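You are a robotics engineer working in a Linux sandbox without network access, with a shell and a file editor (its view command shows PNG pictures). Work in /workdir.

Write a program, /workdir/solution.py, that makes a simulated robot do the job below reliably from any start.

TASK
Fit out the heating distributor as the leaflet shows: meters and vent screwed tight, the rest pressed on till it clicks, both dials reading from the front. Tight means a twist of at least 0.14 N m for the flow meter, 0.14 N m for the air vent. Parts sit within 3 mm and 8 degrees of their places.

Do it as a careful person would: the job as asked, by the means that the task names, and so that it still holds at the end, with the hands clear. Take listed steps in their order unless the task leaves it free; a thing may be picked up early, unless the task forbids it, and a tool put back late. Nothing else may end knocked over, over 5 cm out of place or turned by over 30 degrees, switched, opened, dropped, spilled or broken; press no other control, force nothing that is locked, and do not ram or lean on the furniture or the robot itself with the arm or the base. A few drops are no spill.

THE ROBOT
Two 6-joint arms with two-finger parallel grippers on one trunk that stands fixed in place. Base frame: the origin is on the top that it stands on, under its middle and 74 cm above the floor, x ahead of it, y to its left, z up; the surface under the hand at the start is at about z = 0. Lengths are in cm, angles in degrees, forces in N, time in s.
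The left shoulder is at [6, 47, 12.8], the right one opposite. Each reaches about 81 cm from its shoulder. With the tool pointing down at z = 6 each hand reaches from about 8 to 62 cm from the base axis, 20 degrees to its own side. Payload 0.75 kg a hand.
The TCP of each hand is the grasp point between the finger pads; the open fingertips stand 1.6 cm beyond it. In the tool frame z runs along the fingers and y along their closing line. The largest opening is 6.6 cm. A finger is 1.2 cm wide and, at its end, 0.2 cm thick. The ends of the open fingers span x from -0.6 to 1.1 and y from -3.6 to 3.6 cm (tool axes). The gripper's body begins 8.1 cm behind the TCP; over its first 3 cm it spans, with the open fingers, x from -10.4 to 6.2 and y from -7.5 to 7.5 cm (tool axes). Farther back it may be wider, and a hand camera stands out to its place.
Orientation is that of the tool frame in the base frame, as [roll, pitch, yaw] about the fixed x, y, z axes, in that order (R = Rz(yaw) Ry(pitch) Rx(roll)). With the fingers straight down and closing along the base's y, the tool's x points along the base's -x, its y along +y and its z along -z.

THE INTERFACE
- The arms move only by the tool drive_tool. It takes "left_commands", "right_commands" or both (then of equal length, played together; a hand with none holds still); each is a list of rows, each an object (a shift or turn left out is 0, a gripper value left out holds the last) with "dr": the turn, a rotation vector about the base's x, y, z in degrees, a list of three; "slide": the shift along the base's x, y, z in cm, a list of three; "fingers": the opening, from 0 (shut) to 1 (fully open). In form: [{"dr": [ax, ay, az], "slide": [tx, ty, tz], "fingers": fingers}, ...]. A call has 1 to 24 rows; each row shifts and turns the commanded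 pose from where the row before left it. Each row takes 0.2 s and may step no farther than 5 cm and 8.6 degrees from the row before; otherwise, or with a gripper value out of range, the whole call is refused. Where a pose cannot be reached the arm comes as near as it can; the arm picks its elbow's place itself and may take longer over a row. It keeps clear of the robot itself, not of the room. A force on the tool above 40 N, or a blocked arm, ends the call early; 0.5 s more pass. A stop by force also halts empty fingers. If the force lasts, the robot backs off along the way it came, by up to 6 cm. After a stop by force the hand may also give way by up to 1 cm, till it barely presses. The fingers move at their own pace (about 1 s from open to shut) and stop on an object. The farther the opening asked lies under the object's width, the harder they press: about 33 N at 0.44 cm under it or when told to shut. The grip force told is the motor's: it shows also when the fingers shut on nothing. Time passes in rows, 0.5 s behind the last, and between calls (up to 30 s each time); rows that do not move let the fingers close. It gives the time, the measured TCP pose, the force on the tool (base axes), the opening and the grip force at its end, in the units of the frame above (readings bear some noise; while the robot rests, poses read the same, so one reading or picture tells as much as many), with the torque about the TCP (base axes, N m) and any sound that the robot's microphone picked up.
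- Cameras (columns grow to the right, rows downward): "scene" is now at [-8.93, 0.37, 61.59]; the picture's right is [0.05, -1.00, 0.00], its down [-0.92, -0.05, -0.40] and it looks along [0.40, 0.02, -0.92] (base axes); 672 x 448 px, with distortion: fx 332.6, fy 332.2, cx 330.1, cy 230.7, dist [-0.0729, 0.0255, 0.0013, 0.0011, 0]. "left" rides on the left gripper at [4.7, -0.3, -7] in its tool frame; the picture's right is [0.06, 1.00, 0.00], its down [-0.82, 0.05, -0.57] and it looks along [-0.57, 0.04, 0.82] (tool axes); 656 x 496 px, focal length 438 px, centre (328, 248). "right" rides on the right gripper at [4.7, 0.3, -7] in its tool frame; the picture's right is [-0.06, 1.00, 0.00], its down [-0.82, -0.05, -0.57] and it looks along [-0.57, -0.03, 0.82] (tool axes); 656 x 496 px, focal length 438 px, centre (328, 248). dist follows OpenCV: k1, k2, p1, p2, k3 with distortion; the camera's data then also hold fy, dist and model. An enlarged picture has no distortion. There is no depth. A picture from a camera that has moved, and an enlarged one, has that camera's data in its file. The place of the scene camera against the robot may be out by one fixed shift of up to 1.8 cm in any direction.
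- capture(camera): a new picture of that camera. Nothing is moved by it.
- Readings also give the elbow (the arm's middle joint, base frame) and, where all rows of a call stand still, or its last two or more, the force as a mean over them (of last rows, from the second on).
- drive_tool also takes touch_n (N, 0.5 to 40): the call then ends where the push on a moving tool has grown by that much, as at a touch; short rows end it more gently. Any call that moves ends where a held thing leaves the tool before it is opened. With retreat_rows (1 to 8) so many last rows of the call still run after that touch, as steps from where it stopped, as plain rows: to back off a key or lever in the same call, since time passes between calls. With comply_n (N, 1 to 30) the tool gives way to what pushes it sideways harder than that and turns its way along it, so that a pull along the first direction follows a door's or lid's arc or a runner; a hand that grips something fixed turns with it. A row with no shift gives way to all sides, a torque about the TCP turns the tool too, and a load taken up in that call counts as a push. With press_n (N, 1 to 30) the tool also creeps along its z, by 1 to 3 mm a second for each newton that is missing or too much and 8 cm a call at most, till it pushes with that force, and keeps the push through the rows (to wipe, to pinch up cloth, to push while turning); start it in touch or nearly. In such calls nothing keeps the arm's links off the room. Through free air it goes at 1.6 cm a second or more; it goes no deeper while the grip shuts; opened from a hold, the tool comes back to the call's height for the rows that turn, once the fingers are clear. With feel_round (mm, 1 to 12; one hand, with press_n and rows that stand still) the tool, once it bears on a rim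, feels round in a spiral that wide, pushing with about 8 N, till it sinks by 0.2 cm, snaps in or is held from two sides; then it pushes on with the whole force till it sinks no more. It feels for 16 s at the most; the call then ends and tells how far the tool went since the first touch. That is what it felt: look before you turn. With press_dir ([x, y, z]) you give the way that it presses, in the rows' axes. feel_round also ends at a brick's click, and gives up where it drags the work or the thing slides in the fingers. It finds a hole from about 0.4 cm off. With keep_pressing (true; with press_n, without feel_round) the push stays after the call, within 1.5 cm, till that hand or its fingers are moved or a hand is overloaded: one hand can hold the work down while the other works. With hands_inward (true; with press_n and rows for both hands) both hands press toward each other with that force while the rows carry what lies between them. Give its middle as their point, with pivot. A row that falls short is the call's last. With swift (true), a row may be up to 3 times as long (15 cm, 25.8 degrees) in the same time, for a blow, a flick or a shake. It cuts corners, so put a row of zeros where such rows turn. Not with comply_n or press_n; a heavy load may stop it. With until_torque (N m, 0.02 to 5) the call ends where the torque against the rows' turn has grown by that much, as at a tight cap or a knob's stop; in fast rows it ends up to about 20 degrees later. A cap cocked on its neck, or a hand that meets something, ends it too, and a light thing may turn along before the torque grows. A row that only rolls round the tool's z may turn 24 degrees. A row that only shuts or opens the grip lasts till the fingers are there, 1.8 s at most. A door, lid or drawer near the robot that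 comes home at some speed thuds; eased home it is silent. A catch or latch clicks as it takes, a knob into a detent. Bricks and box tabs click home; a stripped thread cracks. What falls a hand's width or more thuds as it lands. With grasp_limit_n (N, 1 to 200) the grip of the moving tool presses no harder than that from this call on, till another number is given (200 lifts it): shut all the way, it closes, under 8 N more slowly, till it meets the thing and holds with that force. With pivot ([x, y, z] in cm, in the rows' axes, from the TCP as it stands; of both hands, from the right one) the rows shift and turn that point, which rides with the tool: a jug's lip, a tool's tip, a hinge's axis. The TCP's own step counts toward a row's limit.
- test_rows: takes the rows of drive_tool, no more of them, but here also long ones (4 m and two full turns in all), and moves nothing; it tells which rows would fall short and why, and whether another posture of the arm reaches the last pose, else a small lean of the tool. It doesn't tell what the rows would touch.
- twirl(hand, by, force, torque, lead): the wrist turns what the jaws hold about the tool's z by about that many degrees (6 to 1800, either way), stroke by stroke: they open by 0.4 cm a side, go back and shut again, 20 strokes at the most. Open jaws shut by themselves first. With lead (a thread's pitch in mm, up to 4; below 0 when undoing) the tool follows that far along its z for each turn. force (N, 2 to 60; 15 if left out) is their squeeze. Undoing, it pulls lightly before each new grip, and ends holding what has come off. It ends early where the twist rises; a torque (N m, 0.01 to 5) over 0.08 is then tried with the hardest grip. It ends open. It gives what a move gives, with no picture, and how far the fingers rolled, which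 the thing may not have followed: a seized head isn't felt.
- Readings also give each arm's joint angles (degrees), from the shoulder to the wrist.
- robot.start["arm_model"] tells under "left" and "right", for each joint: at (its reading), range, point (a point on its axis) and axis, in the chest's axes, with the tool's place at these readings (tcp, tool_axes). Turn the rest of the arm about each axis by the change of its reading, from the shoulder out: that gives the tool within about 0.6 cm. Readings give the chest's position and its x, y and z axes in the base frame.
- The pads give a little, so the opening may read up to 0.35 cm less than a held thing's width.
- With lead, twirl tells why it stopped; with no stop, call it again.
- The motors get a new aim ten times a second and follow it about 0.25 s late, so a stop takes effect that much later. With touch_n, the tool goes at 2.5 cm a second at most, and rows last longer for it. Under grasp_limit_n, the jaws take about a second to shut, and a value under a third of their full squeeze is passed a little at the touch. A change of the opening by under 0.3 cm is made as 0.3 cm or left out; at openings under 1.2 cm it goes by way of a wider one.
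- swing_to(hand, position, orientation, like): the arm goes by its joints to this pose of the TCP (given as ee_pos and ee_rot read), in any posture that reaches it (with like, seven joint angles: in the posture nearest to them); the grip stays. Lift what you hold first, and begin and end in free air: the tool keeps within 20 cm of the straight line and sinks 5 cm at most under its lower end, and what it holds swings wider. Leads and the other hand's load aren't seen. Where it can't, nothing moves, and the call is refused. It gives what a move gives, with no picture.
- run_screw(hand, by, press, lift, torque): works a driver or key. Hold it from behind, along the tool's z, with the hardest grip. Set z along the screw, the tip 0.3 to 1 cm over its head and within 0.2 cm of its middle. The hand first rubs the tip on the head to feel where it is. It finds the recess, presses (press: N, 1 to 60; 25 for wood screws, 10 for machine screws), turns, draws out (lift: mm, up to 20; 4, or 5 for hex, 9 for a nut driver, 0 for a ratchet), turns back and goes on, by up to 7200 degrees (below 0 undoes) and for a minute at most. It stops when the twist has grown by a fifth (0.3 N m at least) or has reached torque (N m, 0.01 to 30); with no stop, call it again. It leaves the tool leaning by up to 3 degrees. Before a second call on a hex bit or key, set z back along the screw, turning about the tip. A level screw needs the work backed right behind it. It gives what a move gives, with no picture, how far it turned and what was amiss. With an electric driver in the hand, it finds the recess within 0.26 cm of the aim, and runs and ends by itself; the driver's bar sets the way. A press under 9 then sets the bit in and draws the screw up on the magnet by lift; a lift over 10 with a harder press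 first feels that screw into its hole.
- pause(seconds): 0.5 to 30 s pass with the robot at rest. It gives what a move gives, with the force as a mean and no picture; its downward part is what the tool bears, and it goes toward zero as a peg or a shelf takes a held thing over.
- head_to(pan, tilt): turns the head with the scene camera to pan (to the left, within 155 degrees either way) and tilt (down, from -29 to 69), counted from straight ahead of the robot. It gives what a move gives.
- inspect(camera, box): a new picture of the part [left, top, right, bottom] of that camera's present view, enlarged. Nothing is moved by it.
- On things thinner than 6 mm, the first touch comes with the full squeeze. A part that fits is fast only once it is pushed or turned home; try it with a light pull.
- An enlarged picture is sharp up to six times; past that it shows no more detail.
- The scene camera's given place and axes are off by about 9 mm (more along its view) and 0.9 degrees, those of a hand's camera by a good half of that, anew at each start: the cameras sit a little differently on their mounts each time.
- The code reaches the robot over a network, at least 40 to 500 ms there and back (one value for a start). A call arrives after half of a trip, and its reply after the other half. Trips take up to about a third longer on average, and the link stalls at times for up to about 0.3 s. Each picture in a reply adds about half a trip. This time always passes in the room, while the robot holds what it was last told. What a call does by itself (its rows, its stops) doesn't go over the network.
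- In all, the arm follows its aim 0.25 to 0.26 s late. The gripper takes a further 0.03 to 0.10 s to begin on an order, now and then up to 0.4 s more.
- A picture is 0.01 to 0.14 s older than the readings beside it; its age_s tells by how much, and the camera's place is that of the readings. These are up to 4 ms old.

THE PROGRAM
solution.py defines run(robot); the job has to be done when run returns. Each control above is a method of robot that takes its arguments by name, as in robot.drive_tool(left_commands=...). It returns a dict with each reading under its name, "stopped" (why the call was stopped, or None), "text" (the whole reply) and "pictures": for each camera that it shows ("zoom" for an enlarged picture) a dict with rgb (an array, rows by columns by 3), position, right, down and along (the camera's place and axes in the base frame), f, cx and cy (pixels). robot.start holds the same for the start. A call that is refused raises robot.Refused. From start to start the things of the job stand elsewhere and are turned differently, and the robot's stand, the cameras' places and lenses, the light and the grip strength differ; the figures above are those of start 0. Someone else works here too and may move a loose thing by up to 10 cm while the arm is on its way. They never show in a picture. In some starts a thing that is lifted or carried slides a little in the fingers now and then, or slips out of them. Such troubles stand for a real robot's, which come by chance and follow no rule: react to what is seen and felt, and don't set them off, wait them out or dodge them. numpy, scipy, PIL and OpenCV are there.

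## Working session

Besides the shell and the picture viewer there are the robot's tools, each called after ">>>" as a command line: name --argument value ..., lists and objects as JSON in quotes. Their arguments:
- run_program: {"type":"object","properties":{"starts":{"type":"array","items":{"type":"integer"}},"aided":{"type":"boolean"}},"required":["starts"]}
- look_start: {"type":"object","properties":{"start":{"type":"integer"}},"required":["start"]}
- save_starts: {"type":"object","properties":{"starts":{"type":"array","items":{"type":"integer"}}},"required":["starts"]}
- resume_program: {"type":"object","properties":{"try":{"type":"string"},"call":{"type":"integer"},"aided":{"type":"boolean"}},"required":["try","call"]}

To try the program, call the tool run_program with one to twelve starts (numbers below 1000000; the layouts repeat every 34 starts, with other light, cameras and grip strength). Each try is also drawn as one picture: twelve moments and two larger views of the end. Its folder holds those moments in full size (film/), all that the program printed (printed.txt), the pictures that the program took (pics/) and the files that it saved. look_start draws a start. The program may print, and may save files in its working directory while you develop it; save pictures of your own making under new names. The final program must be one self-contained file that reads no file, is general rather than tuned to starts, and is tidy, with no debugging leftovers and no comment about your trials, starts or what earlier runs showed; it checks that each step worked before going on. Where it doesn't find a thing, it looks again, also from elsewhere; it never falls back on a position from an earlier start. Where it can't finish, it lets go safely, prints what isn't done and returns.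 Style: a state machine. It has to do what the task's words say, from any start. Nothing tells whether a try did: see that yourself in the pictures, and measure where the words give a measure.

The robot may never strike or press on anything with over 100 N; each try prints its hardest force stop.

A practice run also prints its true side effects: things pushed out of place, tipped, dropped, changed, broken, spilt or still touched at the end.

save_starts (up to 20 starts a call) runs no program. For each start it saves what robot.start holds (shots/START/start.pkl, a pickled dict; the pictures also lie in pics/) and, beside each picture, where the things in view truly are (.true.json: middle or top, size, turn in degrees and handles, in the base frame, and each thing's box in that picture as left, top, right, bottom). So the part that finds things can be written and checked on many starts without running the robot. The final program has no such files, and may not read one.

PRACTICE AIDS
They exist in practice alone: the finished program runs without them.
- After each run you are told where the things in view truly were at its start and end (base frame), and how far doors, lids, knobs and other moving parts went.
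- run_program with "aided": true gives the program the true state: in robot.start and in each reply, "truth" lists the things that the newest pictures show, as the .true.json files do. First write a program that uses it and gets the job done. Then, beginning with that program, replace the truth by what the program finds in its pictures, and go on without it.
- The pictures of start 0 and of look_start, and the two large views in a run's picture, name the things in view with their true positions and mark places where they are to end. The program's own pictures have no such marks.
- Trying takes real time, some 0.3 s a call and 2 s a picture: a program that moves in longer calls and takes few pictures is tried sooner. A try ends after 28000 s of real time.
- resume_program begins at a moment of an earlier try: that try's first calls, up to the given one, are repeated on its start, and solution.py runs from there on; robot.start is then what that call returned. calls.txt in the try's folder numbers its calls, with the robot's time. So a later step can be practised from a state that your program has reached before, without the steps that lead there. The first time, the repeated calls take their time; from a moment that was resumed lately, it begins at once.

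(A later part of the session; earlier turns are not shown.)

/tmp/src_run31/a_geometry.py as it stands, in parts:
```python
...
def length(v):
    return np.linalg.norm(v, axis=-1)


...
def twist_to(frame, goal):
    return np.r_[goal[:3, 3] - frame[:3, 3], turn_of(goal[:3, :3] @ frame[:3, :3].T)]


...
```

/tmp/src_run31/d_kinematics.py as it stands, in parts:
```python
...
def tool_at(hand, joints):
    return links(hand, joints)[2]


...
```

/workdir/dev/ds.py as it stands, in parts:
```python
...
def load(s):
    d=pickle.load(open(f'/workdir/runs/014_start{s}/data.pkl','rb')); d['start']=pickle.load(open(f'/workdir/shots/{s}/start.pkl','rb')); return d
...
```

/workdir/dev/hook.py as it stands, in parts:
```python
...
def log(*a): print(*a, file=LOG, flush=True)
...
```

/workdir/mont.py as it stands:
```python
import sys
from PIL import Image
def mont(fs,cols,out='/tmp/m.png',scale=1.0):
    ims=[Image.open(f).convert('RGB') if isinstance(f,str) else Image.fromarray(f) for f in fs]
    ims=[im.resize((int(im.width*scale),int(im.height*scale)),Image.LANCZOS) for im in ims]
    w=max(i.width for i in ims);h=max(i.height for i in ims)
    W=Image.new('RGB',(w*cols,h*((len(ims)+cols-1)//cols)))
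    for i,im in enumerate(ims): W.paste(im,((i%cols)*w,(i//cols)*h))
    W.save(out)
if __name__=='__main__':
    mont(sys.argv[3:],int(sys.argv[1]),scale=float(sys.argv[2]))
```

>>> run_program --starts '[138,139,141,145,146,147,148,149,174,176,177,184]' --aided true

```text
start 138: the program ran to its end; ended at 1675 s after 997 calls; force stops 0; side effects: none; picture: runs/031_start138/film.png
truly, at the start (base frame, cm): heating distributor middle [31.5, -4.4, 5.5], turned -90.0 degrees; flow meter middle [42.2, 40.0, 1.2], turned 115.0 degrees; flow meter middle [42.0, 27.9, 4.8], turned -90.0 degrees; flow meter middle [42.0, 22.3, 4.8], turned -90.0 degrees; flow meter middle [42.1, 12.1, 2.4], turned -74.0 degrees; air vent middle [42.0, -42.2, 5.2], turned -90.0 degrees; lock collar middle [35.3, 18.5, 1.9], turned -90.0 degrees; lock collar middle [47.9, 30.7, 1.6], turned -119.0 degrees; lock collar middle [35.3, 34.6, 1.9], turned 57.0 degrees; lock collar middle [28.7, 18.5, 1.9], turned -90.0 degrees; adaptor ring middle [49.3, 21.4, 0.6], turned -162.0 degrees; adaptor ring middle [34.1, 28.0, 1.8], turned 167.0 degrees; adaptor ring middle [16.7, 24.4, 1.3], turned -88.0 degrees; adaptor ring middle [21.6, 34.8, 1.8], turned -13.0 degrees; actuator head middle [43.0, -8.0, 3.2], turned 27.0 degrees; actuator head middle [33.7, -42.0, 3.2], turned 21.0 degrees
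truly, at the end (base frame, cm): heating distributor middle [31.5, -4.4, 5.5], turned -90.0 degrees; flow meter middle [35.1, 2.8, 11.2], turned 119.0 degrees; flow meter middle [35.1, -13.7, 11.2], turned 13.0 degrees; flow meter middle [35.1, -8.2, 11.2], turned 5.0 degrees; flow meter middle [35.1, -2.7, 11.2], turned 159.0 degrees; air vent middle [35.1, -19.1, 10.8], turned -60.0 degrees; lock collar middle [35.1, 2.8, 9.7], turned -111.0 degrees; lock collar middle [35.1, -2.7, 9.7], turned -136.0 degrees; lock collar middle [35.1, -13.7, 9.7], turned -4.0 degrees; lock collar middle [35.1, -8.2, 9.7], turned -123.0 degrees; actuator head middle [27.9, 2.8, 10.8], turned -153.0 degrees; actuator head middle [27.9, -2.7, 10.8], turned -134.0 degrees; actuator head middle [27.9, -8.2, 10.8], turned 15.0 degrees; actuator head middle [27.9, -13.7, 10.8], turned -168.0 degrees; red thermometer middle [35.1, 8.5, 9.5], turned -91.0 degrees; blue thermometer middle [27.9, 8.5, 9.5], turned -88.0 degrees
screw: something is in the fingers' way
The distributor is fitted out.

start 139: the program ran to its end; ended at 1400 s after 938 calls; force stops 0; side effects: none; picture: runs/031_start139/film.png
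truly, at the start (base frame, cm): heating distributor middle [31.5, -5.4, 5.5], turned -90.0 degrees; flow meter middle [41.9, 32.5, 4.8], turned -90.0 degrees; flow meter middle [41.9, 26.9, 4.8], turned -90.0 degrees; flow meter middle [41.9, 21.3, 4.8], turned -90.0 degrees; flow meter middle [41.9, 15.7, 4.8], turned -90.0 degrees; air vent middle [42.0, -43.2, 5.2], turned -90.0 degrees; lock collar middle [27.3, 23.0, 1.9], turned -62.0 degrees; lock collar middle [47.9, 30.2, 1.5], turned -179.0 degrees; lock collar middle [47.0, 17.6, 1.9], turned -68.0 degrees; lock collar middle [37.1, 32.0, 1.9], turned 30.0 degrees; adaptor ring middle [34.0, 26.1, 1.8], turned 27.0 degrees; adaptor ring middle [27.6, 30.1, 1.8], turned 5.0 degrees; adaptor ring middle [18.3, 19.2, 1.8], turned -173.0 degrees; adaptor ring middle [18.8, 33.2, 1.8], turned 96.0 degrees; actuator head middle [46.1, -16.2, 3.2], turned -76.0 degrees; actuator head middle [30.8, -42.7, 3.2], turned 99.0 degrees
truly, at the end (base frame, cm): heating distributor middle [31.4, -5.4, 5.5], turned -90.0 degrees; flow meter middle [35.0, -9.2, 11.2], turned -133.0 degrees; flow meter middle [35.0, -14.7, 11.2], turned 14.0 degrees; flow meter middle [35.0, -3.7, 11.2], turned 73.0 degrees; flow meter middle [35.0, 1.8, 11.2], turned -165.0 degrees; air vent middle [35.0, -20.1, 10.8], turned -55.0 degrees; lock collar middle [35.0, 1.8, 9.7], turned -75.0 degrees; lock collar middle [35.0, -3.7, 9.7], turned 169.0 degrees; lock collar middle [35.0, -14.7, 9.7], turned -119.0 degrees; lock collar middle [35.0, -9.2, 9.7], turned -59.0 degrees; actuator head middle [27.8, 1.8, 10.8], turned -119.0 degrees; actuator head middle [27.8, -3.7, 10.8], turned -51.0 degrees; actuator head middle [27.8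, -9.2, 10.8], turned 127.0 degrees; actuator head middle [27.8, -14.7, 10.8], turned 46.0 degrees; red thermometer middle [35.0, 7.5, 9.5], turned -90.0 degrees; blue thermometer middle [27.8, 7.5, 9.5], turned -90.0 degrees
The distributor is fitted out.

start 141: the program ran to its end; ended at 1372 s after 931 calls; force stops 0; side effects: none; picture: runs/031_start141/film.png
truly, at the start (base frame, cm): heating distributor middle [30.9, 5.9, 5.5], turned -91.0 degrees; flow meter middle [42.1, 43.6, 4.8], turned -91.0 degrees; flow meter middle [42.0, 38.0, 4.8], turned -91.0 degrees; flow meter middle [41.9, 32.4, 4.8], turned -91.0 degrees; flow meter middle [42.7, 15.7, 2.4], turned -76.0 degrees; air vent middle [40.7, -32.1, 5.2], turned -91.0 degrees; lock collar middle [35.2, 28.7, 1.9], turned -91.0 degrees; lock collar middle [48.8, 37.4, 1.2], turned -76.0 degrees; lock collar middle [35.4, 42.3, 1.9], turned -91.0 degrees; lock collar middle [28.6, 28.8, 1.9], turned -91.0 degrees; adaptor ring middle [37.7, 37.5, 1.8], turned 98.0 degrees; adaptor ring middle [29.9, 45.2, 1.8], turned 179.0 degrees; adaptor ring middle [19.5, 42.2, 1.8], turned -175.0 degrees; adaptor ring middle [16.2, 34.5, 1.1], turned 23.0 degrees; actuator head middle [44.5, -12.5, 3.2], turned 68.0 degrees; actuator head middle [35.5, -34.6, 3.2], turned -98.0 degrees
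truly, at the end (base frame, cm): heating distributor middle [30.9, 5.9, 5.5], turned -91.0 degrees; flow meter middle [34.7, 13.0, 11.2], turned -139.0 degrees; flow meter middle [34.5, 7.5, 11.2], turned -167.0 degrees; flow meter middle [34.4, 2.0, 11.2], turned 121.0 degrees; flow meter middle [34.3, -3.5, 11.2], turned -166.0 degrees; air vent middle [34.2, -8.9, 10.8], turned -61.0 degrees; lock collar middle [34.5, 7.5, 9.7], turned -95.0 degrees; lock collar middle [34.3, -3.5, 9.7], turned -88.0 degrees; lock collar middle [34.4, 2.0, 9.7], turned 72.0 degrees; lock collar middle [34.7, 13.0, 9.7], turned 0.0 degrees; actuator head middle [27.5, 13.2, 10.8], turned -120.0 degrees; actuator head middle [27.3, 7.7, 10.8], turned -120.0 degrees; actuator head middle [27.2, 2.2, 10.8], turned -166.0 degrees; actuator head middle [27.1, -3.3, 10.8], turned -140.0 degrees; red thermometer middle [34.8, 18.7, 9.5], turned -90.0 degrees; blue thermometer middle [27.6, 18.9, 9.5], turned -91.0 degrees
The distributor is fitted out.

start 145: the program ran to its end; ended at 1594 s after 1027 calls; force stops 0; side effects: none; picture: runs/031_start145/film.png
truly, at the start (base frame, cm): heating distributor middle [31.5, -4.4, 5.5], turned -90.0 degrees; flow meter middle [42.0, 33.5, 4.8], turned -90.0 degrees; flow meter middle [42.0, 27.9, 4.8], turned -90.0 degrees; flow meter middle [42.0, 22.3, 4.8], turned -90.0 degrees; flow meter middle [42.0, 16.7, 4.8], turned -90.0 degrees; air vent middle [42.0, -42.2, 5.2], turned -90.0 degrees; lock collar middle [36.2, 20.0, 1.9], turned 20.0 degrees; lock collar middle [48.1, 19.1, 1.4], turned 62.0 degrees; lock collar middle [32.0, 26.9, 1.9], turned 59.0 degrees; lock collar middle [28.7, 18.5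, 1.9], turned -90.0 degrees; adaptor ring middle [34.0, 40.0, 0.6], turned -160.0 degrees; adaptor ring middle [28.7, 32.1, 1.8], turned -90.0 degrees; adaptor ring middle [15.7, 24.3, 0.6], turned 100.0 degrees; adaptor ring middle [22.9, 29.5, 1.8], turned 165.0 degrees; actuator head middle [43.8, -4.4, 3.2], turned -33.0 degrees; actuator head middle [35.1, -36.6, 3.2], turned -139.0 degrees
truly, at the end (base frame, cm): heating distributor middle [31.3, -4.3, 5.5], turned -89.0 degrees; flow meter middle [35.0, -13.5, 11.2], turned 9.0 degrees; flow meter middle [34.9, 3.0, 11.2], turned -137.0 degrees; flow meter middle [34.9, -2.5, 11.2], turned -137.0 degrees; flow meter middle [35.0, -8.0, 11.2], turned -126.0 degrees; air vent middle [35.1, -18.9, 10.8], turned -60.0 degrees; lock collar middle [35.0, -13.5, 9.7], turned -39.0 degrees; lock collar middle [34.9, 3.0, 9.7], turned 14.0 degrees; lock collar middle [35.0, -8.0, 9.7], turned -28.0 degrees; lock collar middle [34.9, -2.5, 9.7], turned 9.0 degrees; actuator head middle [27.7, 2.9, 10.8], turned 77.0 degrees; actuator head middle [27.7, -2.6, 10.8], turned -150.0 degrees; actuator head middle [27.8, -8.1, 10.8], turned -140.0 degrees; actuator head middle [27.8, -13.6, 10.8], turned 145.0 degrees; red thermometer middle [34.8, 8.7, 9.5], turned -88.0 degrees; blue thermometer middle [27.6, 8.6, 9.5], turned -89.0 degrees
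pick: the adaptor ring isn't where it was
The distributor is fitted out.

start 146: the program ran to its end; ended at 1523 s after 1023 calls; force stops 1, the hardest at 40 N; side effects: none; picture: runs/031_start146/film.png
truly, at the start (base frame, cm): heating distributor middle [31.5, -4.4, 5.5], turned -90.0 degrees; flow meter middle [42.0, 33.5, 4.8], turned -90.0 degrees; flow meter middle [42.0, 27.9, 4.8], turned -90.0 degrees; flow meter middle [42.0, 22.3, 4.8], turned -90.0 degrees; flow meter middle [42.9, 10.3, 2.4], turned -170.0 degrees; air vent middle [42.0, -42.2, 5.2], turned -90.0 degrees; lock collar middle [28.9, 29.3, 1.9], turned -177.0 degrees; lock collar middle [35.3, 25.3, 1.9], turned -90.0 degrees; lock collar middle [35.3, 32.1, 1.9], turned -90.0 degrees; lock collar middle [29.9, 17.6, 1.9], turned 110.0 degrees; adaptor ring middle [26.5, 34.6, 1.8], turned -131.0 degrees; adaptor ring middle [47.8, 29.7, 1.5], turned 78.0 degrees; adaptor ring middle [17.9, 27.5, 1.8], turned 9.0 degrees; adaptor ring middle [5.1, 20.0, 0.6], turned 15.0 degrees; actuator head middle [45.6, -13.2, 3.2], turned 75.0 degrees; actuator head middle [34.2, -31.1, 3.2], turned -135.0 degrees
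truly, at the end (base frame, cm): heating distributor middle [31.5, -4.4, 5.5], turned -90.0 degrees; flow meter middle [35.1, -2.7, 11.2], turned -130.0 degrees; flow meter middle [35.1, -13.7, 11.2], turned 13.0 degrees; flow meter middle [35.1, -8.2, 11.2], turned -161.0 degrees; flow meter middle [35.1, 2.8, 11.2], turned 70.0 degrees; air vent middle [35.1, -19.1, 10.8], turned -58.0 degrees; lock collar middle [35.1, -8.2, 9.7], turned 109.0 degrees; lock collar middle [35.1, -2.7, 9.7], turned 46.0 degrees; lock collar middle [35.1, -13.7, 9.7], turned -171.0 degrees; lock collar middle [35.1, 2.8, 9.7], turned 102.0 degrees; actuator head middle [27.9, 2.8, 10.8], turned -118.0 degrees; actuator head middle [27.9, -2.7, 10.8], turned -122.0 degrees; actuator head middle [27.9, -8.2, 10.8], turned -86.0 degrees; actuator head middle [27.9, -13.7, 10.8], turned -138.0 degrees; red thermometer middle [35.1, 8.5, 9.5], turned -93.0 degrees; blue thermometer middle [27.9, 8.5, 9.5], turned -89.0 degrees
screw: something is in the fingers' way
The distributor is fitted out.

start 147: the program ran to its end; ended at 1541 s after 934 calls; force stops 0; side effects: none; picture: runs/031_start147/film.png
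truly, at the start (base frame, cm): heating distributor middle [31.5, -4.4, 5.5], turned -90.0 degrees; flow meter middle [42.0, 33.5, 4.8], turned -90.0 degrees; flow meter middle [42.0, 27.9, 4.8], turned -90.0 degrees; flow meter middle [42.0, 22.3, 4.8], turned -90.0 degrees; flow meter middle [43.2, 5.5, 2.4], turned 178.0 degrees; air vent middle [42.0, -42.2, 5.2], turned -90.0 degrees; lock collar middle [34.0, 19.0, 1.9], turned 174.0 degrees; lock collar middle [46.5, 30.4, 1.9], turned 10.0 degrees; lock collar middle [31.4, 31.4, 1.9], turned -98.0 degrees; lock collar middle [28.7, 18.5, 1.9], turned -90.0 degrees; adaptor ring middle [26.1, 27.8, 1.8], turned -151.0 degrees; adaptor ring middle [48.1, 35.7, 1.3], turned -7.0 degrees; adaptor ring middle [16.8, 32.4, 1.3], turned 47.0 degrees; adaptor ring middle [18.1, 21.7, 1.8], turned -1.0 degrees; actuator head middle [46.8, -26.3, 3.2], turned -63.0 degrees; actuator head middle [30.7, -31.7, 3.2], turned 159.0 degrees
truly, at the end (base frame, cm): heating distributor middle [31.5, -4.5, 5.5], turned -90.0 degrees; flow meter middle [35.1, -2.8, 11.2], turned -139.0 degrees; flow meter middle [35.0, -8.3, 11.2], turned -139.0 degrees; flow meter middle [35.1, 2.7, 11.2], turned -111.0 degrees; flow meter middle [35.0, -13.8, 11.2], turned 134.0 degrees; air vent middle [35.0, -19.2, 10.8], turned -57.0 degrees; lock collar middle [35.1, -2.8, 9.7], turned -97.0 degrees; lock collar middle [35.0, -13.8, 9.7], turned -73.0 degrees; lock collar middle [35.0, -8.3, 9.7], turned -149.0 degrees; lock collar middle [35.1, 2.7, 9.7], turned -100.0 degrees; actuator head middle [27.9, 2.8, 10.8], turned -96.0 degrees; actuator head middle [27.9, -2.7, 10.8], turned -161.0 degrees; actuator head middle [27.8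, -8.2, 10.8], turned -144.0 degrees; actuator head middle [27.8, -13.7, 10.8], turned -155.0 degrees; red thermometer middle [35.1, 8.4, 9.5], turned -88.0 degrees; blue thermometer middle [27.9, 8.5, 9.5], turned -88.0 degrees
carry: stopped in row 1 (right hand): the held thing left the tool; the commanded pose is now the measured one
The distributor is fitted out.

start 148: the program ran to its end; ended at 1778 s after 983 calls; force stops 1, the hardest at 40 N; side effects: none; picture: runs/031_start148/film.png
truly, at the start (base frame, cm): heating distributor middle [36.1, -3.5, 5.5], turned -91.0 degrees; flow meter middle [42.0, 33.5, 4.8], turned -90.0 degrees; flow meter middle [42.0, 27.9, 4.8], turned -90.0 degrees; flow meter middle [42.0, 22.3, 4.8], turned -90.0 degrees; flow meter middle [42.0, 16.7, 4.8], turned -90.0 degrees; air vent middle [42.0, -42.2, 5.2], turned -90.0 degrees; lock collar middle [35.8, 21.9, 1.9], turned 145.0 degrees; lock collar middle [47.9, 21.3, 1.5], turned -136.0 degrees; lock collar middle [48.2, 27.7, 1.4], turned -92.0 degrees; lock collar middle [28.7, 18.5, 1.9], turned -90.0 degrees; adaptor ring middle [36.7, 35.0, 1.8], turned -89.0 degrees; adaptor ring middle [29.1, 24.0, 1.8], turned 5.0 degrees; adaptor ring middle [21.3, 35.0, 1.8], turned 119.0 degrees; adaptor ring middle [16.3, 21.1, 1.1], turned -157.0 degrees; actuator head middle [50.6, -23.6, 2.0], turned 0.0 degrees; actuator head middle [26.3, -44.4, 3.2], turned 84.0 degrees
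truly, at the end (base frame, cm): heating distributor middle [36.1, -3.6, 5.5], turned -91.0 degrees; flow meter middle [39.8, 3.6, 11.2], turned -113.0 degrees; flow meter middle [39.7, -1.9, 11.2], turned -173.0 degrees; flow meter middle [39.6, -7.4, 11.2], turned -141.0 degrees; flow meter middle [39.5, -12.9, 11.2], turned -172.0 degrees; air vent middle [39.5, -18.3, 10.8], turned -55.0 degrees; lock collar middle [39.5, -12.9, 9.7], turned 76.0 degrees; lock collar middle [39.7, -1.9, 9.7], turned -160.0 degrees; lock collar middle [39.8, 3.6, 9.7], turned -144.0 degrees; lock collar middle [39.6, -7.4, 9.7], turned -149.0 degrees; actuator head middle [32.6, 3.7, 10.8], turned 105.0 degrees; actuator head middle [32.5, -1.8, 10.8], turned -165.0 degrees; actuator head middle [32.4, -7.3, 10.8], turned -135.0 degrees; actuator head middle [32.3, -12.8, 10.8], turned -10.0 degrees; red thermometer middle [39.8, 9.3, 9.5], turned -95.0 degrees; blue thermometer middle [32.6, 9.4, 9.5], turned -91.0 degrees
screw: something is in the fingers' way
screw: something is in the fingers' way
The distributor is fitted out.

start 149: the program ran to its end; ended at 1436 s after 952 calls; force stops 1, the hardest at 40 N; side effects: none; picture: runs/031_start149/film.png
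truly, at the start (base frame, cm): heating distributor middle [31.5, -4.4, 5.5], turned -90.0 degrees; flow meter middle [42.0, 33.5, 4.8], turned -90.0 degrees; flow meter middle [42.0, 27.9, 4.8], turned -90.0 degrees; flow meter middle [42.0, 22.3, 4.8], turned -90.0 degrees; flow meter middle [42.0, 16.7, 4.8], turned -90.0 degrees; air vent middle [42.0, -42.2, 5.2], turned -90.0 degrees; lock collar middle [48.1, 21.2, 1.4], turned 123.0 degrees; lock collar middle [48.3, 31.5, 1.4], turned 44.0 degrees; lock collar middle [35.8, 20.8, 1.9], turned 2.0 degrees; lock collar middle [28.2, 24.0, 1.9], turned 43.0 degrees; adaptor ring middle [30.1, 31.8, 1.8], turned -100.0 degrees; adaptor ring middle [35.9, 27.1, 1.8], turned -24.0 degrees; adaptor ring middle [20.1, 19.6, 1.8], turned -15.0 degrees; adaptor ring middle [23.8, 33.5, 1.8], turned -113.0 degrees; actuator head middle [45.2, -19.1, 3.2], turned 44.0 degrees; actuator head middle [35.8, -38.0, 3.2], turned -178.0 degrees
truly, at the end (base frame, cm): heating distributor middle [31.5, -4.4, 5.5], turned -90.0 degrees; flow meter middle [35.1, -13.7, 11.2], turned -77.0 degrees; flow meter middle [35.1, -2.7, 11.2], turned -130.0 degrees; flow meter middle [35.1, -8.2, 11.2], turned 146.0 degrees; flow meter middle [35.1, 2.8, 11.2], turned -108.0 degrees; air vent middle [35.0, -19.1, 10.8], turned -58.0 degrees; lock collar middle [35.1, 2.8, 9.7], turned 77.0 degrees; lock collar middle [35.1, -2.7, 9.7], turned 30.0 degrees; lock collar middle [35.1, -8.2, 9.7], turned -74.0 degrees; lock collar middle [35.1, -13.7, 9.7], turned -13.0 degrees; actuator head middle [27.9, 2.8, 10.8], turned -161.0 degrees; actuator head middle [27.9, -2.7, 10.8], turned -159.0 degrees; actuator head middle [27.9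, -8.2, 10.8], turned -110.0 degrees; actuator head middle [27.9, -13.7, 10.8], turned -162.0 degrees; red thermometer middle [35.1, 8.4, 9.5], turned -90.0 degrees; blue thermometer middle [27.9, 8.5, 9.5], turned -90.0 degrees
The distributor is fitted out.

start 174: the program ran to its end; ended at 1374 s after 912 calls; force stops 0; side effects: none; picture: runs/031_start174/film.png
truly, at the start (base frame, cm): heating distributor middle [32.3, 5.9, 5.5], turned 139.0 degrees; flow meter middle [42.0, 43.5, 4.8], turned -90.0 degrees; flow meter middle [42.0, 37.9, 4.8], turned -90.0 degrees; flow meter middle [42.0, 32.3, 4.8], turned -90.0 degrees; flow meter middle [42.0, 26.7, 4.8], turned -90.0 degrees; air vent middle [42.0, -32.2, 5.2], turned -90.0 degrees; lock collar middle [48.0, 45.7, 1.5], turned -178.0 degrees; lock collar middle [35.3, 35.3, 1.9], turned -90.0 degrees; lock collar middle [29.6, 42.2, 1.9], turned 69.0 degrees; lock collar middle [48.1, 35.6, 1.4], turned 41.0 degrees; adaptor ring middle [28.7, 35.3, 1.8], turned -90.0 degrees; adaptor ring middle [33.5, 27.9, 1.8], turned 83.0 degrees; adaptor ring middle [23.0, 36.2, 1.8], turned -121.0 degrees; adaptor ring middle [3.9, 28.9, 0.6], turned -14.0 degrees; actuator head middle [51.6, -17.5, 2.0], turned 25.0 degrees; actuator head middle [51.1, -23.0, 2.0], turned 59.0 degrees
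truly, at the end (base frame, cm): heating distributor middle [32.2, 5.9, 5.5], turned 139.0 degrees; flow meter middle [27.0, 5.7, 11.2], turned -162.0 degrees; flow meter middle [31.1, 2.1, 11.2], turned -161.0 degrees; flow meter middle [35.3, -1.5, 11.2], turned -97.0 degrees; flow meter middle [22.9, 9.4, 11.2], turned 180.0 degrees; air vent middle [18.8, 12.9, 10.8], turned -64.0 degrees; lock collar middle [35.3, -1.5, 9.7], turned 61.0 degrees; lock collar middle [31.1, 2.1, 9.7], turned -132.0 degrees; lock collar middle [27.0, 5.7, 9.7], turned 23.0 degrees; lock collar middle [22.9, 9.4, 9.7], turned -7.0 degrees; actuator head middle [40.0, 3.9, 10.8], turned 38.0 degrees; actuator head middle [35.9, 7.5, 10.8], turned -106.0 degrees; actuator head middle [31.8, 11.1, 10.8], turned -16.0 degrees; actuator head middle [27.6, 14.8, 10.8], turned -24.0 degrees; red thermometer middle [39.5, -5.3, 9.5], turned 139.0 degrees; blue thermometer middle [44.3, 0.1, 9.5], turned 142.0 degrees
The distributor is fitted out.

start 176: the program ran to its end; ended at 1620 s after 1070 calls; force stops 2, the hardest at 40 N; side effects: none; picture: runs/031_start176/film.png
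truly, at the start (base frame, cm): heating distributor middle [38.8, -5.7, 5.5], turned 99.0 degrees; flow meter middle [42.2, 40.7, 1.2], turned 88.0 degrees; flow meter middle [42.0, 27.9, 4.8], turned -90.0 degrees; flow meter middle [42.0, 22.3, 4.8], turned -90.0 degrees; flow meter middle [42.0, 16.7, 4.8], turned -90.0 degrees; air vent middle [42.0, -42.2, 5.2], turned -90.0 degrees; lock collar middle [37.7, 24.3, 1.9], turned 180.0 degrees; lock collar middle [48.0, 33.9, 1.5], turned -80.0 degrees; lock collar middle [29.4, 28.5, 1.9], turned -112.0 degrees; lock collar middle [48.2, 18.7, 1.4], turned 98.0 degrees; adaptor ring middle [33.4, 18.4, 1.8], turned -140.0 degrees; adaptor ring middle [28.3, 35.1, 1.8], turned -99.0 degrees; adaptor ring middle [13.4, 22.3, 0.6], turned 151.0 degrees; adaptor ring middle [19.2, 35.6, 1.8], turned 30.0 degrees; actuator head middle [34.0, -27.5, 3.8], turned -90.0 degrees; actuator head middle [49.8, -40.6, 2.0], turned 102.0 degrees
truly, at the end (base frame, cm): heating distributor middle [38.8, -5.7, 5.5], turned 99.0 degrees; flow meter middle [33.8, 3.0, 11.2], turned -114.0 degrees; flow meter middle [36.3, -13.3, 11.2], turned -78.0 degrees; flow meter middle [35.5, -7.9, 11.2], turned -132.0 degrees; flow meter middle [34.7, -2.5, 11.2], turned -128.0 degrees; air vent middle [33.0, 8.3, 10.8], turned 99.0 degrees; lock collar middle [35.5, -7.9, 9.7], turned 101.0 degrees; lock collar middle [34.7, -2.5, 9.7], turned -180.0 degrees; lock collar middle [36.3, -13.3, 9.7], turned 173.0 degrees; lock collar middle [33.8, 3.0, 9.7], turned -113.0 degrees; adaptor ring middle [41.8, -1.4, 8.6], turned 160.0 degrees; actuator head middle [43.5, -12.2, 10.8], turned -35.0 degrees; actuator head middle [42.6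, -6.8, 10.8], turned -41.0 degrees; actuator head middle [41.8, -1.4, 10.8], turned -69.0 degrees; actuator head middle [40.9, 4.1, 10.8], turned -91.0 degrees; red thermometer middle [37.2, -19.0, 9.5], turned 99.0 degrees
approach: no way to take hold of this actuator head
pick: something is in the fingers' way
The distributor is fitted out.

start 177: the program ran to its end; ended at 2153 s after 1291 calls; force stops 5, the hardest at 40 N; side effects: none; picture: runs/031_start177/film.png
truly, at the start (base frame, cm): heating distributor middle [33.2, -6.0, 5.5], turned -14.0 degrees; flow meter middle [42.0, 33.5, 4.8], turned -90.0 degrees; flow meter middle [42.0, 27.9, 4.8], turned -90.0 degrees; flow meter middle [42.0, 22.3, 4.8], turned -90.0 degrees; flow meter middle [41.9, 10.7, 2.4], turned -6.0 degrees; air vent middle [42.0, -42.2, 5.2], turned -90.0 degrees; lock collar middle [35.3, 18.5, 1.9], turned -90.0 degrees; lock collar middle [37.2, 27.8, 1.9], turned 54.0 degrees; lock collar middle [46.5, 24.2, 1.9], turned 90.0 degrees; lock collar middle [27.8, 14.7, 1.9], turned -122.0 degrees; adaptor ring middle [28.1, 28.2, 1.8], turned 133.0 degrees; adaptor ring middle [31.6, 35.6, 1.8], turned -152.0 degrees; adaptor ring middle [13.1, 24.8, 0.6], turned 119.0 degrees; adaptor ring middle [20.6, 28.7, 1.8], turned -17.0 degrees; actuator head middle [29.9, -24.3, 3.2], turned 5.0 degrees; actuator head middle [35.9, -37.6, 3.2], turned -3.0 degrees
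truly, at the end (base frame, cm): heating distributor middle [33.3, -6.1, 5.5], turned -15.0 degrees; flow meter middle [32.5, -2.2, 11.2], turned -139.0 degrees; flow meter middle [37.9, -3.6, 11.2], turned -126.0 degrees; flow meter middle [43.2, -5.0, 11.2], turned -159.0 degrees; flow meter middle [27.2, -0.8, 11.2], turned 71.0 degrees; air vent middle [48.4, -6.4, 10.8], turned -20.0 degrees; lock collar middle [37.9, -3.6, 9.7], turned -139.0 degrees; lock collar middle [27.2, -0.8, 9.7], turned 24.0 degrees; lock collar middle [32.5, -2.2, 9.7], turned 22.0 degrees; lock collar middle [43.2, -5.0, 9.7], turned -126.0 degrees; actuator head middle [25.4, -7.8, 10.8], turned -168.0 degrees; actuator head middle [30.7, -9.2, 10.8], turned 85.0 degrees; actuator head middle [36.0, -10.6, 10.8], turned -72.0 degrees; actuator head middle [41.4, -12.0, 10.8], turned -60.0 degrees; red thermometer middle [21.7, 0.6, 9.5], turned -14.0 degrees; blue thermometer middle [19.9, -6.3, 9.5], turned -20.0 degrees
The distributor is fitted out.

start 184: the program ran to its end; ended at 1461 s after 929 calls; force stops 0; side effects: none; picture: runs/031_start184/film.png
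truly, at the start (base frame, cm): heating distributor middle [31.5, -4.4, 5.5], turned -90.0 degrees; flow meter middle [38.8, 43.0, 1.2], turned -74.0 degrees; flow meter middle [42.0, 27.9, 4.8], turned -90.0 degrees; flow meter middle [42.0, 22.3, 4.8], turned -90.0 degrees; flow meter middle [42.0, 13.1, 2.4], turned 66.0 degrees; air vent middle [42.0, -42.2, 5.2], turned -90.0 degrees; lock collar middle [34.3, 19.4, 1.9], turned 151.0 degrees; lock collar middle [48.0, 18.5, 1.5], turned 43.0 degrees; lock collar middle [27.0, 33.8, 1.9], turned -45.0 degrees; lock collar middle [28.7, 18.5, 1.9], turned -90.0 degrees; adaptor ring middle [27.2, 27.8, 1.8], turned -111.0 degrees; adaptor ring middle [47.9, 25.6, 1.4], turned 113.0 degrees; adaptor ring middle [12.4, 21.2, 0.6], turned 133.0 degrees; adaptor ring middle [20.4, 30.4, 1.8], turned -127.0 degrees; actuator head middle [45.2, -8.7, 3.2], turned -6.0 degrees; actuator head middle [35.5, -43.7, 3.2], turned 150.0 degrees
truly, at the end (base frame, cm): heating distributor middle [31.5, -4.4, 5.5], turned -90.0 degrees; flow meter middle [35.1, -2.7, 11.2], turned 28.0 degrees; flow meter middle [35.1, -8.2, 11.2], turned -126.0 degrees; flow meter middle [35.1, -13.7, 11.2], turned 14.0 degrees; flow meter middle [35.1, 2.8, 11.2], turned -108.0 degrees; air vent middle [35.1, -19.1, 10.8], turned -56.0 degrees; lock collar middle [35.1, -13.7, 9.7], turned 77.0 degrees; lock collar middle [35.1, 2.8, 9.7], turned -2.0 degrees; lock collar middle [35.1, -8.2, 9.7], turned -115.0 degrees; lock collar middle [35.1, -2.7, 9.7], turned -7.0 degrees; actuator head middle [27.9, 2.8, 10.8], turned -147.0 degrees; actuator head middle [27.9, -2.7, 10.8], turned -113.0 degrees; actuator head middle [27.9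, -8.2, 10.8], turned -158.0 degrees; actuator head middle [27.9, -13.7, 10.8], turned -111.0 degrees; red thermometer middle [35.1, 8.5, 9.5], turned -88.0 degrees; blue thermometer middle [27.9, 8.5, 9.5], turned -92.0 degrees
pick: the flow meter isn't where it was
The distributor is fitted out.
```

```bash
cd /workdir
for s in 138 146 148; do grep -B9 -A1 "MISHAP.*screw" runs/031_start$s/log.txt | sed 's/  */ /g' | cut -c1-175 | grep -v "^CHOOSE\|^TURN"; echo; done
```

```text
SCREW #228 t465 cpu57 ('flow meter', 1) right sb0.6
 D 0.78 615 [-0.03 0.11 0.11 0.03 0.09 0.21]
 spot #230 True sup 0.74 agr 0.83 shr 1.00 n1 moved [ 0.07 -0. 0.04] 1 tilt 0 seat [ 0. -0. 0.6] TRUE [ 0.02 0.08 -0.23] tilt 0 yaw 159.0 z [8.3, 15.1]
 settle 3 [-0.03 -0.07 0.3 ]
 shut #236 tool moved [0.07 0.03 0.15] F [-7.9, -13.3, 0.5] T [0.33, -0.15, 0.04] w 2.27/24
 sweep 310>230 turned 0 off [-0. -0.07 0.06] F [7.5, 10.7, 10.2] T [-0.33, -0.01, 0.03] w 2.27/23
 sweep 230>150 turned 80 off [-0.1 -0.07 0.06] F [-2.1, -3.3, -0.1] T [-0.13, -0.06, 0.03] w 2.27/23
 sweep 150>70 turned 160 off [-0.11 -0.01 0.05] F [1.8, 0.3, 1.7] T [-0.46, 0.39, 0.02] w 2.27/23
 sweep 70>-10 turned 240 off [-0.05 0.02 0.07] F [-11.7, -19.5, 0.1] T [0.33, -0.37, 0.03] w 2.27/24
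MISHAP #245 screw something is in the fingers' way
RECOVER #245 t503 cpu57 ('flow meter', 1) right sb1.6

 down #310 [ 0.02 -0.03 0.26] rel [0.06 0.03 0.46] [-0.45 -0.04] F [6.0, -3.1, 10.7] T [0.21, 0.01, -0.3] w 2.25/33
 D 0.60 539 [ 0.03 -0.02 -0.02 -0.01 0.03 -0.02]
 hold #311 True sup 0.63 agr 0.94 shr 0.94 n9 moved [-0.02 0.01 0.02] turn 1.2 grip [0.14 0.05 1.01] w 2.25 TRUE [ 0.01 0.13 -0.15] tilt 0 yaw 70.0 z [8.3, 15.1]
 spot #314 True sup 0.60 agr 0.87 shr 0.96 n1 moved [0. 0.08 0.03] 1 tilt 1 seat [-0.01 -0.08 0.51] TRUE [ 0.04 0.03 -0.23] tilt 0 yaw 70.0 z [8.3, 15.1]
SCREW #314 t572 cpu76 ('flow meter', 0) left sb0.0
 D 0.66 532 [ 0.07 -0.05 -0.14 -0.05 -0.2 0.21]
 spot #317 True sup 0.63 agr 0.79 shr 1.00 n1 moved [-0.01 -0.12 0.17] 2 tilt 1 seat [0.01 0. 0.68] TRUE [ 0.04 0.18 -0.27] tilt 0 yaw 70.0 z [8.3, 15.1]
MISHAP #320 screw something is in the fingers' way
RECOVER #320 t583 cpu76 ('flow meter', 0) left sb1.0

 down #204 [ 0.1 -0.07 0.75] rel [0.11 0.13 0.96] [-0.75 -0.34] F [4.3, -5.4, 15.8] T [0.32, 0.27, -0.02] w 2.24/33
 push -2.0 rel [-0.05 0.04 0.45] [0.07 0.03] F [-1.6, 0.9, 6.4] T [-0.07, -0.09, 0.01] w 2.24/33
 hold #206 True sup 0.65 agr 0.98 shr 0.97 n9 moved [ 0.03 -0.01 -0.02] turn 0.4 grip [0.2 0.01 0.92] w 2.24 TRUE [ 0. 0.01 -0.07] tilt 0 yaw -138.0 z [8.3, 15.1]
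 D 0.76 675 [-0.09 -0.13 -0.01 -0.08 0.04 -0.06]
 spot #209 True sup 0.69 agr 0.88 shr 0.99 n1 moved [-0.01 0.04 0.09] 0 tilt 1 seat [-0.06 -0.02 0.6 ] TRUE [ 0.01 -0.02 -0.14] tilt 0 yaw -138.0 z [8.3, 15.1]
SCREW #210 t450 cpu49 ('flow meter', 1) right sb0.0
 spot #212 True sup 0.72 agr 0.91 shr 1.00 n1 moved [ 0.08 -0.13 -0.02] 1 tilt 0 seat [0.03 0.03 0.57] TRUE [-0.07 0.11 -0.19] tilt 0 yaw -138.0 z [8.3, 15.1]
MISHAP #215 screw something is in the fingers' way
RECOVER #215 t459 cpu49 ('flow meter', 1) right sb1.0
SCREW #217 t463 cpu49 ('flow meter', 1) right sb1.0
 spot #219 True sup 0.75 agr 0.91 shr 1.00 n1 moved [0. 0.04 0. ] 0 tilt 0 seat [0. 0.03 0.57] TRUE [-0.07 0.06 -0.14] tilt 0 yaw -136.0 z [8.3, 15.1]
MISHAP #222 screw something is in the fingers' way
RECOVER #222 t471 cpu49 ('flow meter', 1) right sb2.0
```

```bash
cd /workdir && grep -h -A22 "^FACE.*blue" runs/031_start177/log.txt | sed 's/  */ /g' | cut -c1-170; echo; grep -h -A18 "^FACE.*red" runs/031_start148/log.txt | sed 's/  */ /g' | cut -c1-170; grep -h "force on\|stopped" runs/031_start177/log.txt | cut -c1-120
```

```text
FACE #1267 t2117 cpu119 ('blue dial', 0) right sb0.0
 D 0.66 250 [ 0.06 0.15 0.07 -0.01 -0.06 0.35]
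 spot #1269 True sup 0.93 agr 0.93 shr 1.00 n1 moved [-0.03 -0.06 0.06] 1 tilt 1 seat [-0. -0.1 0.84] 
 misturn 32.199774264525246
 settle 0 [-0.04 -0.07 0.05]
 shut #1273 tool moved [-0.08 -0.09 -0.05] F [2.0, 5.5, 0.8] T [-0.4, 0.07, 0.03] w 3.86/33
 sweep -11>21 turned 0 off [-0.08 0.04 0.06] F [1.5, 3.8, 0.8] T [-0.1, 0.21, -0.04] w 3.86/34
 D 0.77 149 [-0.05 -0.15 -0.02 0.06 0.04 -0.44]
 misturn None
 D 0.66 300 [ 0.04 0.06 0.18 0.01 -0.14 -0.24]
 spot #1280 True sup 0.91 agr 0.95 shr 1.00 n1 moved [ 0.02 -0.06 0.1 ] 1 tilt 0 seat [-0.01 -0.1 0.95] 
 misturn 0.09680680236920125
 settle 0 [-0.07 0.03 -0.07]
 shut #1284 tool moved [-0.04 0.04 -0.09] F [2.4, 8.2, 2.4] T [-0.32, 0.03, 0.02] w 3.87/33
 sweep 5>5 turned 0 off [-0. -0. 0.] F [4.2, 10.8, 8.4] T [-0.32, 0.12, 0.0] w 3.87/33
 D 0.68 145 [-0.07 0. -0.14 -0.03 0.16 0.28]
 misturn -3.6181888711646764
PRESS #1286 t2143 cpu120 ('blue dial', 0) right sb0.0
 #1287 drive_tool heard: snap
 push -6.0 rel [-0.02 0.02 0.22] [-0.15 -0.52] F [2.5, 5.3, 13.9] T [0.0, 0.04, 0.0] w 3.84/32
 spot #1290 True sup 0.90 agr 0.94 shr 1.00 n1 moved [ 0.04 -0.04 -0.05] 1 tilt 1 seat [-0.01 -0.01 0.17] 
 misturn 5.010346729650365
CHOOSE #1290 t2148 cpu120 ('blue dial', 0) right sb0.0

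FACE #904 t1644 cpu98 ('red dial', 0) left sb0.6
 spot #906 True sup 0.86 agr 0.97 shr 1.00 n1 moved [-0.04 -0.01 0.02] 0 tilt 1 seat [ 0.07 -0. 0.66] 
 misturn 161.4600787928062
 settle 0 [0. 0. 0.06]
 shut #910 tool moved [-0.02 0.02 -0.1 ] F [9.8, -10.1, 5.0] T [0.34, 0.13, 0.0] w 3.82/33
 sweep -86>76 turned 0 off [-0.09 0.07 0.14] F [-9.1, 9.5, -3.7] T [-0.33, -0.24, -0.03] w 3.82/33
 misturn None
 spot #917 True sup 0.86 agr 0.98 shr 1.00 n1 moved [ 0.07 -0.01 0.18] 0 tilt 0 seat [0.02 0.01 0.87] 
 misturn 0.20900381048943473
 settle 2 [-0.03 0.01 -0.07]
 shut #923 tool moved [ 0.01 -0.02 0.05] F [3.0, -3.5, 0.1] T [0.16, 0.02, 0.0] w 3.85/33
 sweep -5>-5 turned 0 off [-0. 0.01 0.01] F [-6.8, 6.6, -0.9] T [-0.23, -0.32, -0.01] w 3.85/33
 misturn -3.617766471794255
PRESS #925 t1679 cpu99 ('red dial', 0) left sb0.6
 #926 drive_tool heard: snap
 push -6.0 rel [0.04 0.06 0.23] [-0.41 -0.14] F [12.9, -13.7, 19.1] T [0.07, 0.05, 0.08] w 3.85/33
 spot #929 True sup 0.86 agr 0.97 shr 1.00 n1 moved [-0.06 -0.02 -0.15] 1 tilt 0 seat [ 0.06 -0.02 0.08] 
 misturn 3.8564980425362023
CHOOSE #929 t1684 cpu99 ('red dial', 0) left sb0.6
  #671 drive_tool stopped in row 1 (right hand): the force on the tool passed its limit at 40 N (the readings are from a
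  #672 drive_tool stopped in row 1 (right hand): the force on the tool passed its limit at 40 N (the readings are from a
  #944 drive_tool stopped in row 1 (right hand): the force on the tool passed its limit at 40 N (the readings are from a
  #986 drive_tool stopped in row 1 (right hand): the force on the tool passed its limit at 40 N (the readings are from a
  #1025 drive_tool stopped in row 1 (right hand): the force on the tool passed its limit at 40 N (the readings are from 
```

```bash
cd /workdir && grep -E "^ *(21[2-5]|22[0-2])\b" runs/031_start148/calls.txt | cut -c1-260; head -c 600 runs/031_start148/calls.txt; python3 - <<'E'
import glob,re,numpy as np
rows=[]
for f in sorted(glob.glob('/workdir/runs/02[4-9]_*/log.txt')+glob.glob('/workdir/runs/03*/log.txt')):
    t=open(f).read()
    for m in re.finditer(r'\nFACE #.*?(?=\n(?:CHOOSE|RECOVER|LOST))',t,re.S):
        b=m[0]
        if 'PRESS' not in b: continue
        a,z=b.split('PRESS')[:2]
        v=re.findall(r'misturn (\S+)',a); e=re.findall(r'misturn (\S+)',z); sw=re.findall(r'sweep (\S+)>(\S+)',a)
        if e and e[0]!='None' and v[-2]!='None':
            rows.append((float(v[-2]),float(sw[-1][1])-float(sw[-1][0]),float(v[-1]),float(e[0]),len(v),float(sw[-1][1])))
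R=np.array(rows); print(len(R))
pred=R[:,0]-R[:,1]; true=R[:,2]+R[:,3]
ok=np.abs(pred)<1.5
print('final sd',R[:,3].std(),'max',np.abs(R[:,3]).max(),'mean',R[:,3].mean())
print('uncorrected sd',true[ok].std(),'max',np.abs(true[ok]).max(),'mean',true[ok].mean())
for k in (0.3,0.5,0.7,1): x=true[ok]-k*R[ok,2]; print(k,x.std().round(2),np.abs(x).max().round(1))
np.set_printoptions(precision=1,suppress=True)
print(R[np.argsort(-np.abs(R[:,3]))][:10]); print(R[np.argsort(-np.abs(true))][:8])
E
```

```text
212 455.2 s capture
213 456.9 s drive_tool
214 458.2 s drive_tool
215 459.2 s drive_tool
220 468.9 s drive_tool
221 470.2 s drive_tool
222 471.2 s drive_tool
1 2.5 s drive_tool
2 6.8 s drive_tool
3 8.3 s head_to
4 8.6 s capture
5 9.2 s inspect
6 9.8 s inspect
7 10.3 s inspect
8 10.8 s inspect
9 11.4 s inspect
10 11.9 s inspect
11 24.7 s drive_tool
12 25.0 s capture
13 28.5 s drive_tool
14 28.9 s capture
15 33.0 s drive_tool
16 33.3 s capture
17 36.9 s drive_tool
18 37.2 s capture
19 39.6 s drive_tool
20 43.1 s drive_tool
21 43.4 s capture
22 46.6 s drive_tool
23 47.0 s capture
24 50.8 s drive_tool
25 51.2 s capture
26 54.4 s drive_tool
27 54.8 s capture
28 63.2 s drive_tool
29 67.1 s drive_tool
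30 67.4 s capture
31 69.6 s drive_tool
32 70.0 s captu144
final sd 1.8302324076529044 max 6.0305757781042075 mean -0.03133492026570828
uncorrected sd 0.7360952423175546 max 2.413571279109078 mean -0.003094350826707419
0.3 0.81 2.5
0.5 1.04 3.2
0.7 1.33 4.3
1 1.84 6.0
[[ 146.1  146.     5.7   -6.     2.    73. ]
 [   0.1    0.    -3.6    5.     4.     5. ]
 [ -65.9  -66.     4.    -4.4    2.   -33. ]
 [ -63.9  -64.     4.3   -4.4    2.   -32. ]
 [-120.3 -120.    -3.3    3.9    2.  -125. ]
 [ 128.4  128.    -4.4    3.9    2.    64. ]
 [   0.2    0.    -3.6    3.9    4.    -5. ]
 [  -1.2   -2.     2.9   -3.8    4.    -1. ]
 [ -27.2  -28.    -4.6    3.5    2.   -14. ]
 [   0.8    0.     2.7   -3.3    4.     0. ]]
[[-167.1 -160.    -6.8   -0.2    2.   -80. ]
 [-132.3 -132.    -1.8   -0.6    2.   -66. ]
 [  49.8   50.     0.3    2.     2.    30. ]
 [ 145.   144.     2.    -0.3    2.    72. ]
 [ 156.6  156.    -1.1    2.7    2.    78. ]
 [ 142.3  142.     0.2    1.3    2.    71. ]
 [ 135.3  136.    -2.9    1.5    2.    68. ]
 [   0.1    0.    -3.6    5.     4.     5. ]]
```

```bash
cd /workdir/dev && cat > x8.py <<'E'
from lib import *
np.set_printoptions(precision=2,suppress=True,linewidth=200)
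for s in (148,146,138):
    L=pickle.load(open(f'/workdir/runs/031_start{s}/lags.pkl','rb')); print(s,len(L))
    for i in range(3,len(L)):
        h,goal,got,before=L[i]; G=tool_at(h,goal); e=twist_to(G,tool_at(h,got))
        if max(length(e[:3]),length(e[3:])/10)>0.6 and length(twist_to(G,tool_at(h,before))[:3])<2 and np.abs(L[i-1][1]-goal).max()<0.01 and 9<G[2,3]<13:
            for k in range(i-3,i+1):
                h,goal,got,before=L[k]; G=tool_at(h,goal); print(k,h,G[:3,3],'q',np.round(goal),'err',twist_to(G,tool_at(h,got))[:3],'dq',got-goal)
            print()
E
python3 x8.py | cut -c1-200
```

```text
148 424
83 right [40.01 -2.48 16.83] q [ 51.  48.  26.   5. 103. -87.] err [-0.14 -0.22 -0.12] dq [-0.2  -1.85  3.77  0.45 -1.92 -0.17]
84 right [39.77 -2.2  12.79] q [ 51.  48.  34.   5.  98. -88.] err [-0.19 -0.64  0.53] dq [-0.4  -0.94  0.77  0.4   1.18  0.24]
85 right [39.71 -2.15 11.89] q [ 51.  48.  36.   5.  96. -88.] err [-0.07 -0.59  1.4 ] dq [-0.34 -0.72 -1.34  0.08  2.58  0.41]
86 right [39.71 -2.15 11.89] q [ 51.  48.  36.   5.  96. -88.] err [-0.04 -0.52  1.37] dq [-0.35 -0.89 -0.96  0.16  2.06  0.38]

88 right [39.64 -2.28 16.88] q [  53.   48.   26.    0.  103. -156.] err [-0.33 -0.34 -2.1 ] dq [ 1.01 -2.78  9.35 -2.66 -5.35  0.8 ]
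89 right [39.64 -2.24 12.74] q [  53.   48.   34.    0.   98. -156.] err [-1.23 -1.26 -1.97] dq [ 1.08 -3.4  10.21 -2.28 -3.75  0.79]
90 right [39.64 -2.24 11.84] q [  53.   48.   37.    0.   96. -156.] err [-0.97 -0.89 -1.1 ] dq [ 0.65 -1.81  5.53 -1.08 -1.08 -0.03]
91 right [39.64 -2.24 11.84] q [  53.   48.   37.    0.   96. -156.] err [-0.34 -0.2  -1.58] dq [ 0.28  0.49  2.13 -0.38 -0.86  0.08]

146 455
25 left [42.72 28.11  7.94] q [-17.  37.  72. -22. 104. 147.] err [-0.04 -0.1   0.02] dq [-0.03  0.04 -0.01 -0.29  0.06  0.37]
26 left [ 35.51 -13.28  13.86] q [-63.  42.  52.  -5.  46.   9.] err [ 0.21  0.08 -0.71] dq [ 0.36  1.02 -0.94 -0.7   1.06  1.01]
27 left [ 35.52 -13.36  12.86] q [-65.  42.  54.   6.  44.  -8.] err [ 0.21 -0.15 -0.29] dq [ 0.27  0.8  -0.99 -0.79  0.3   0.9 ]
28 left [ 35.52 -13.36  12.86] q [-65.  42.  54.   6.  44.  -8.] err [ 0.09 -0.02 -0.65] dq [ 0.06  0.56  0.11  0.06 -0.37  0.2 ]

126 left [35.6   3.09 16.93] q [ -56.   38.   43.    0.   98. -157.] err [ 0.23  0.54 -0.05] dq [ 0.72 -3.26  5.85 -0.49 -4.56  1.12]
127 left [35.6   3.08 12.87] q [ -56.   37.   53.    0.   90. -157.] err [0.51 0.21 0.59] dq [ 0.83 -0.74  0.17 -0.65 -0.5   1.35]
128 left [35.6   3.08 11.97] q [ -56.   37.   55.    0.   88. -157.] err [0.47 0.23 1.5 ] dq [ 0.55 -1.54 -0.16  0.03 -0.05  0.69]
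129 left [35.6   3.08 11.97] q [ -56.   37.   55.    0.   88. -157.] err [0.47 0.24 1.5 ] dq [ 0.52 -1.59 -0.06  0.12 -0.12  0.55]

138 438
```

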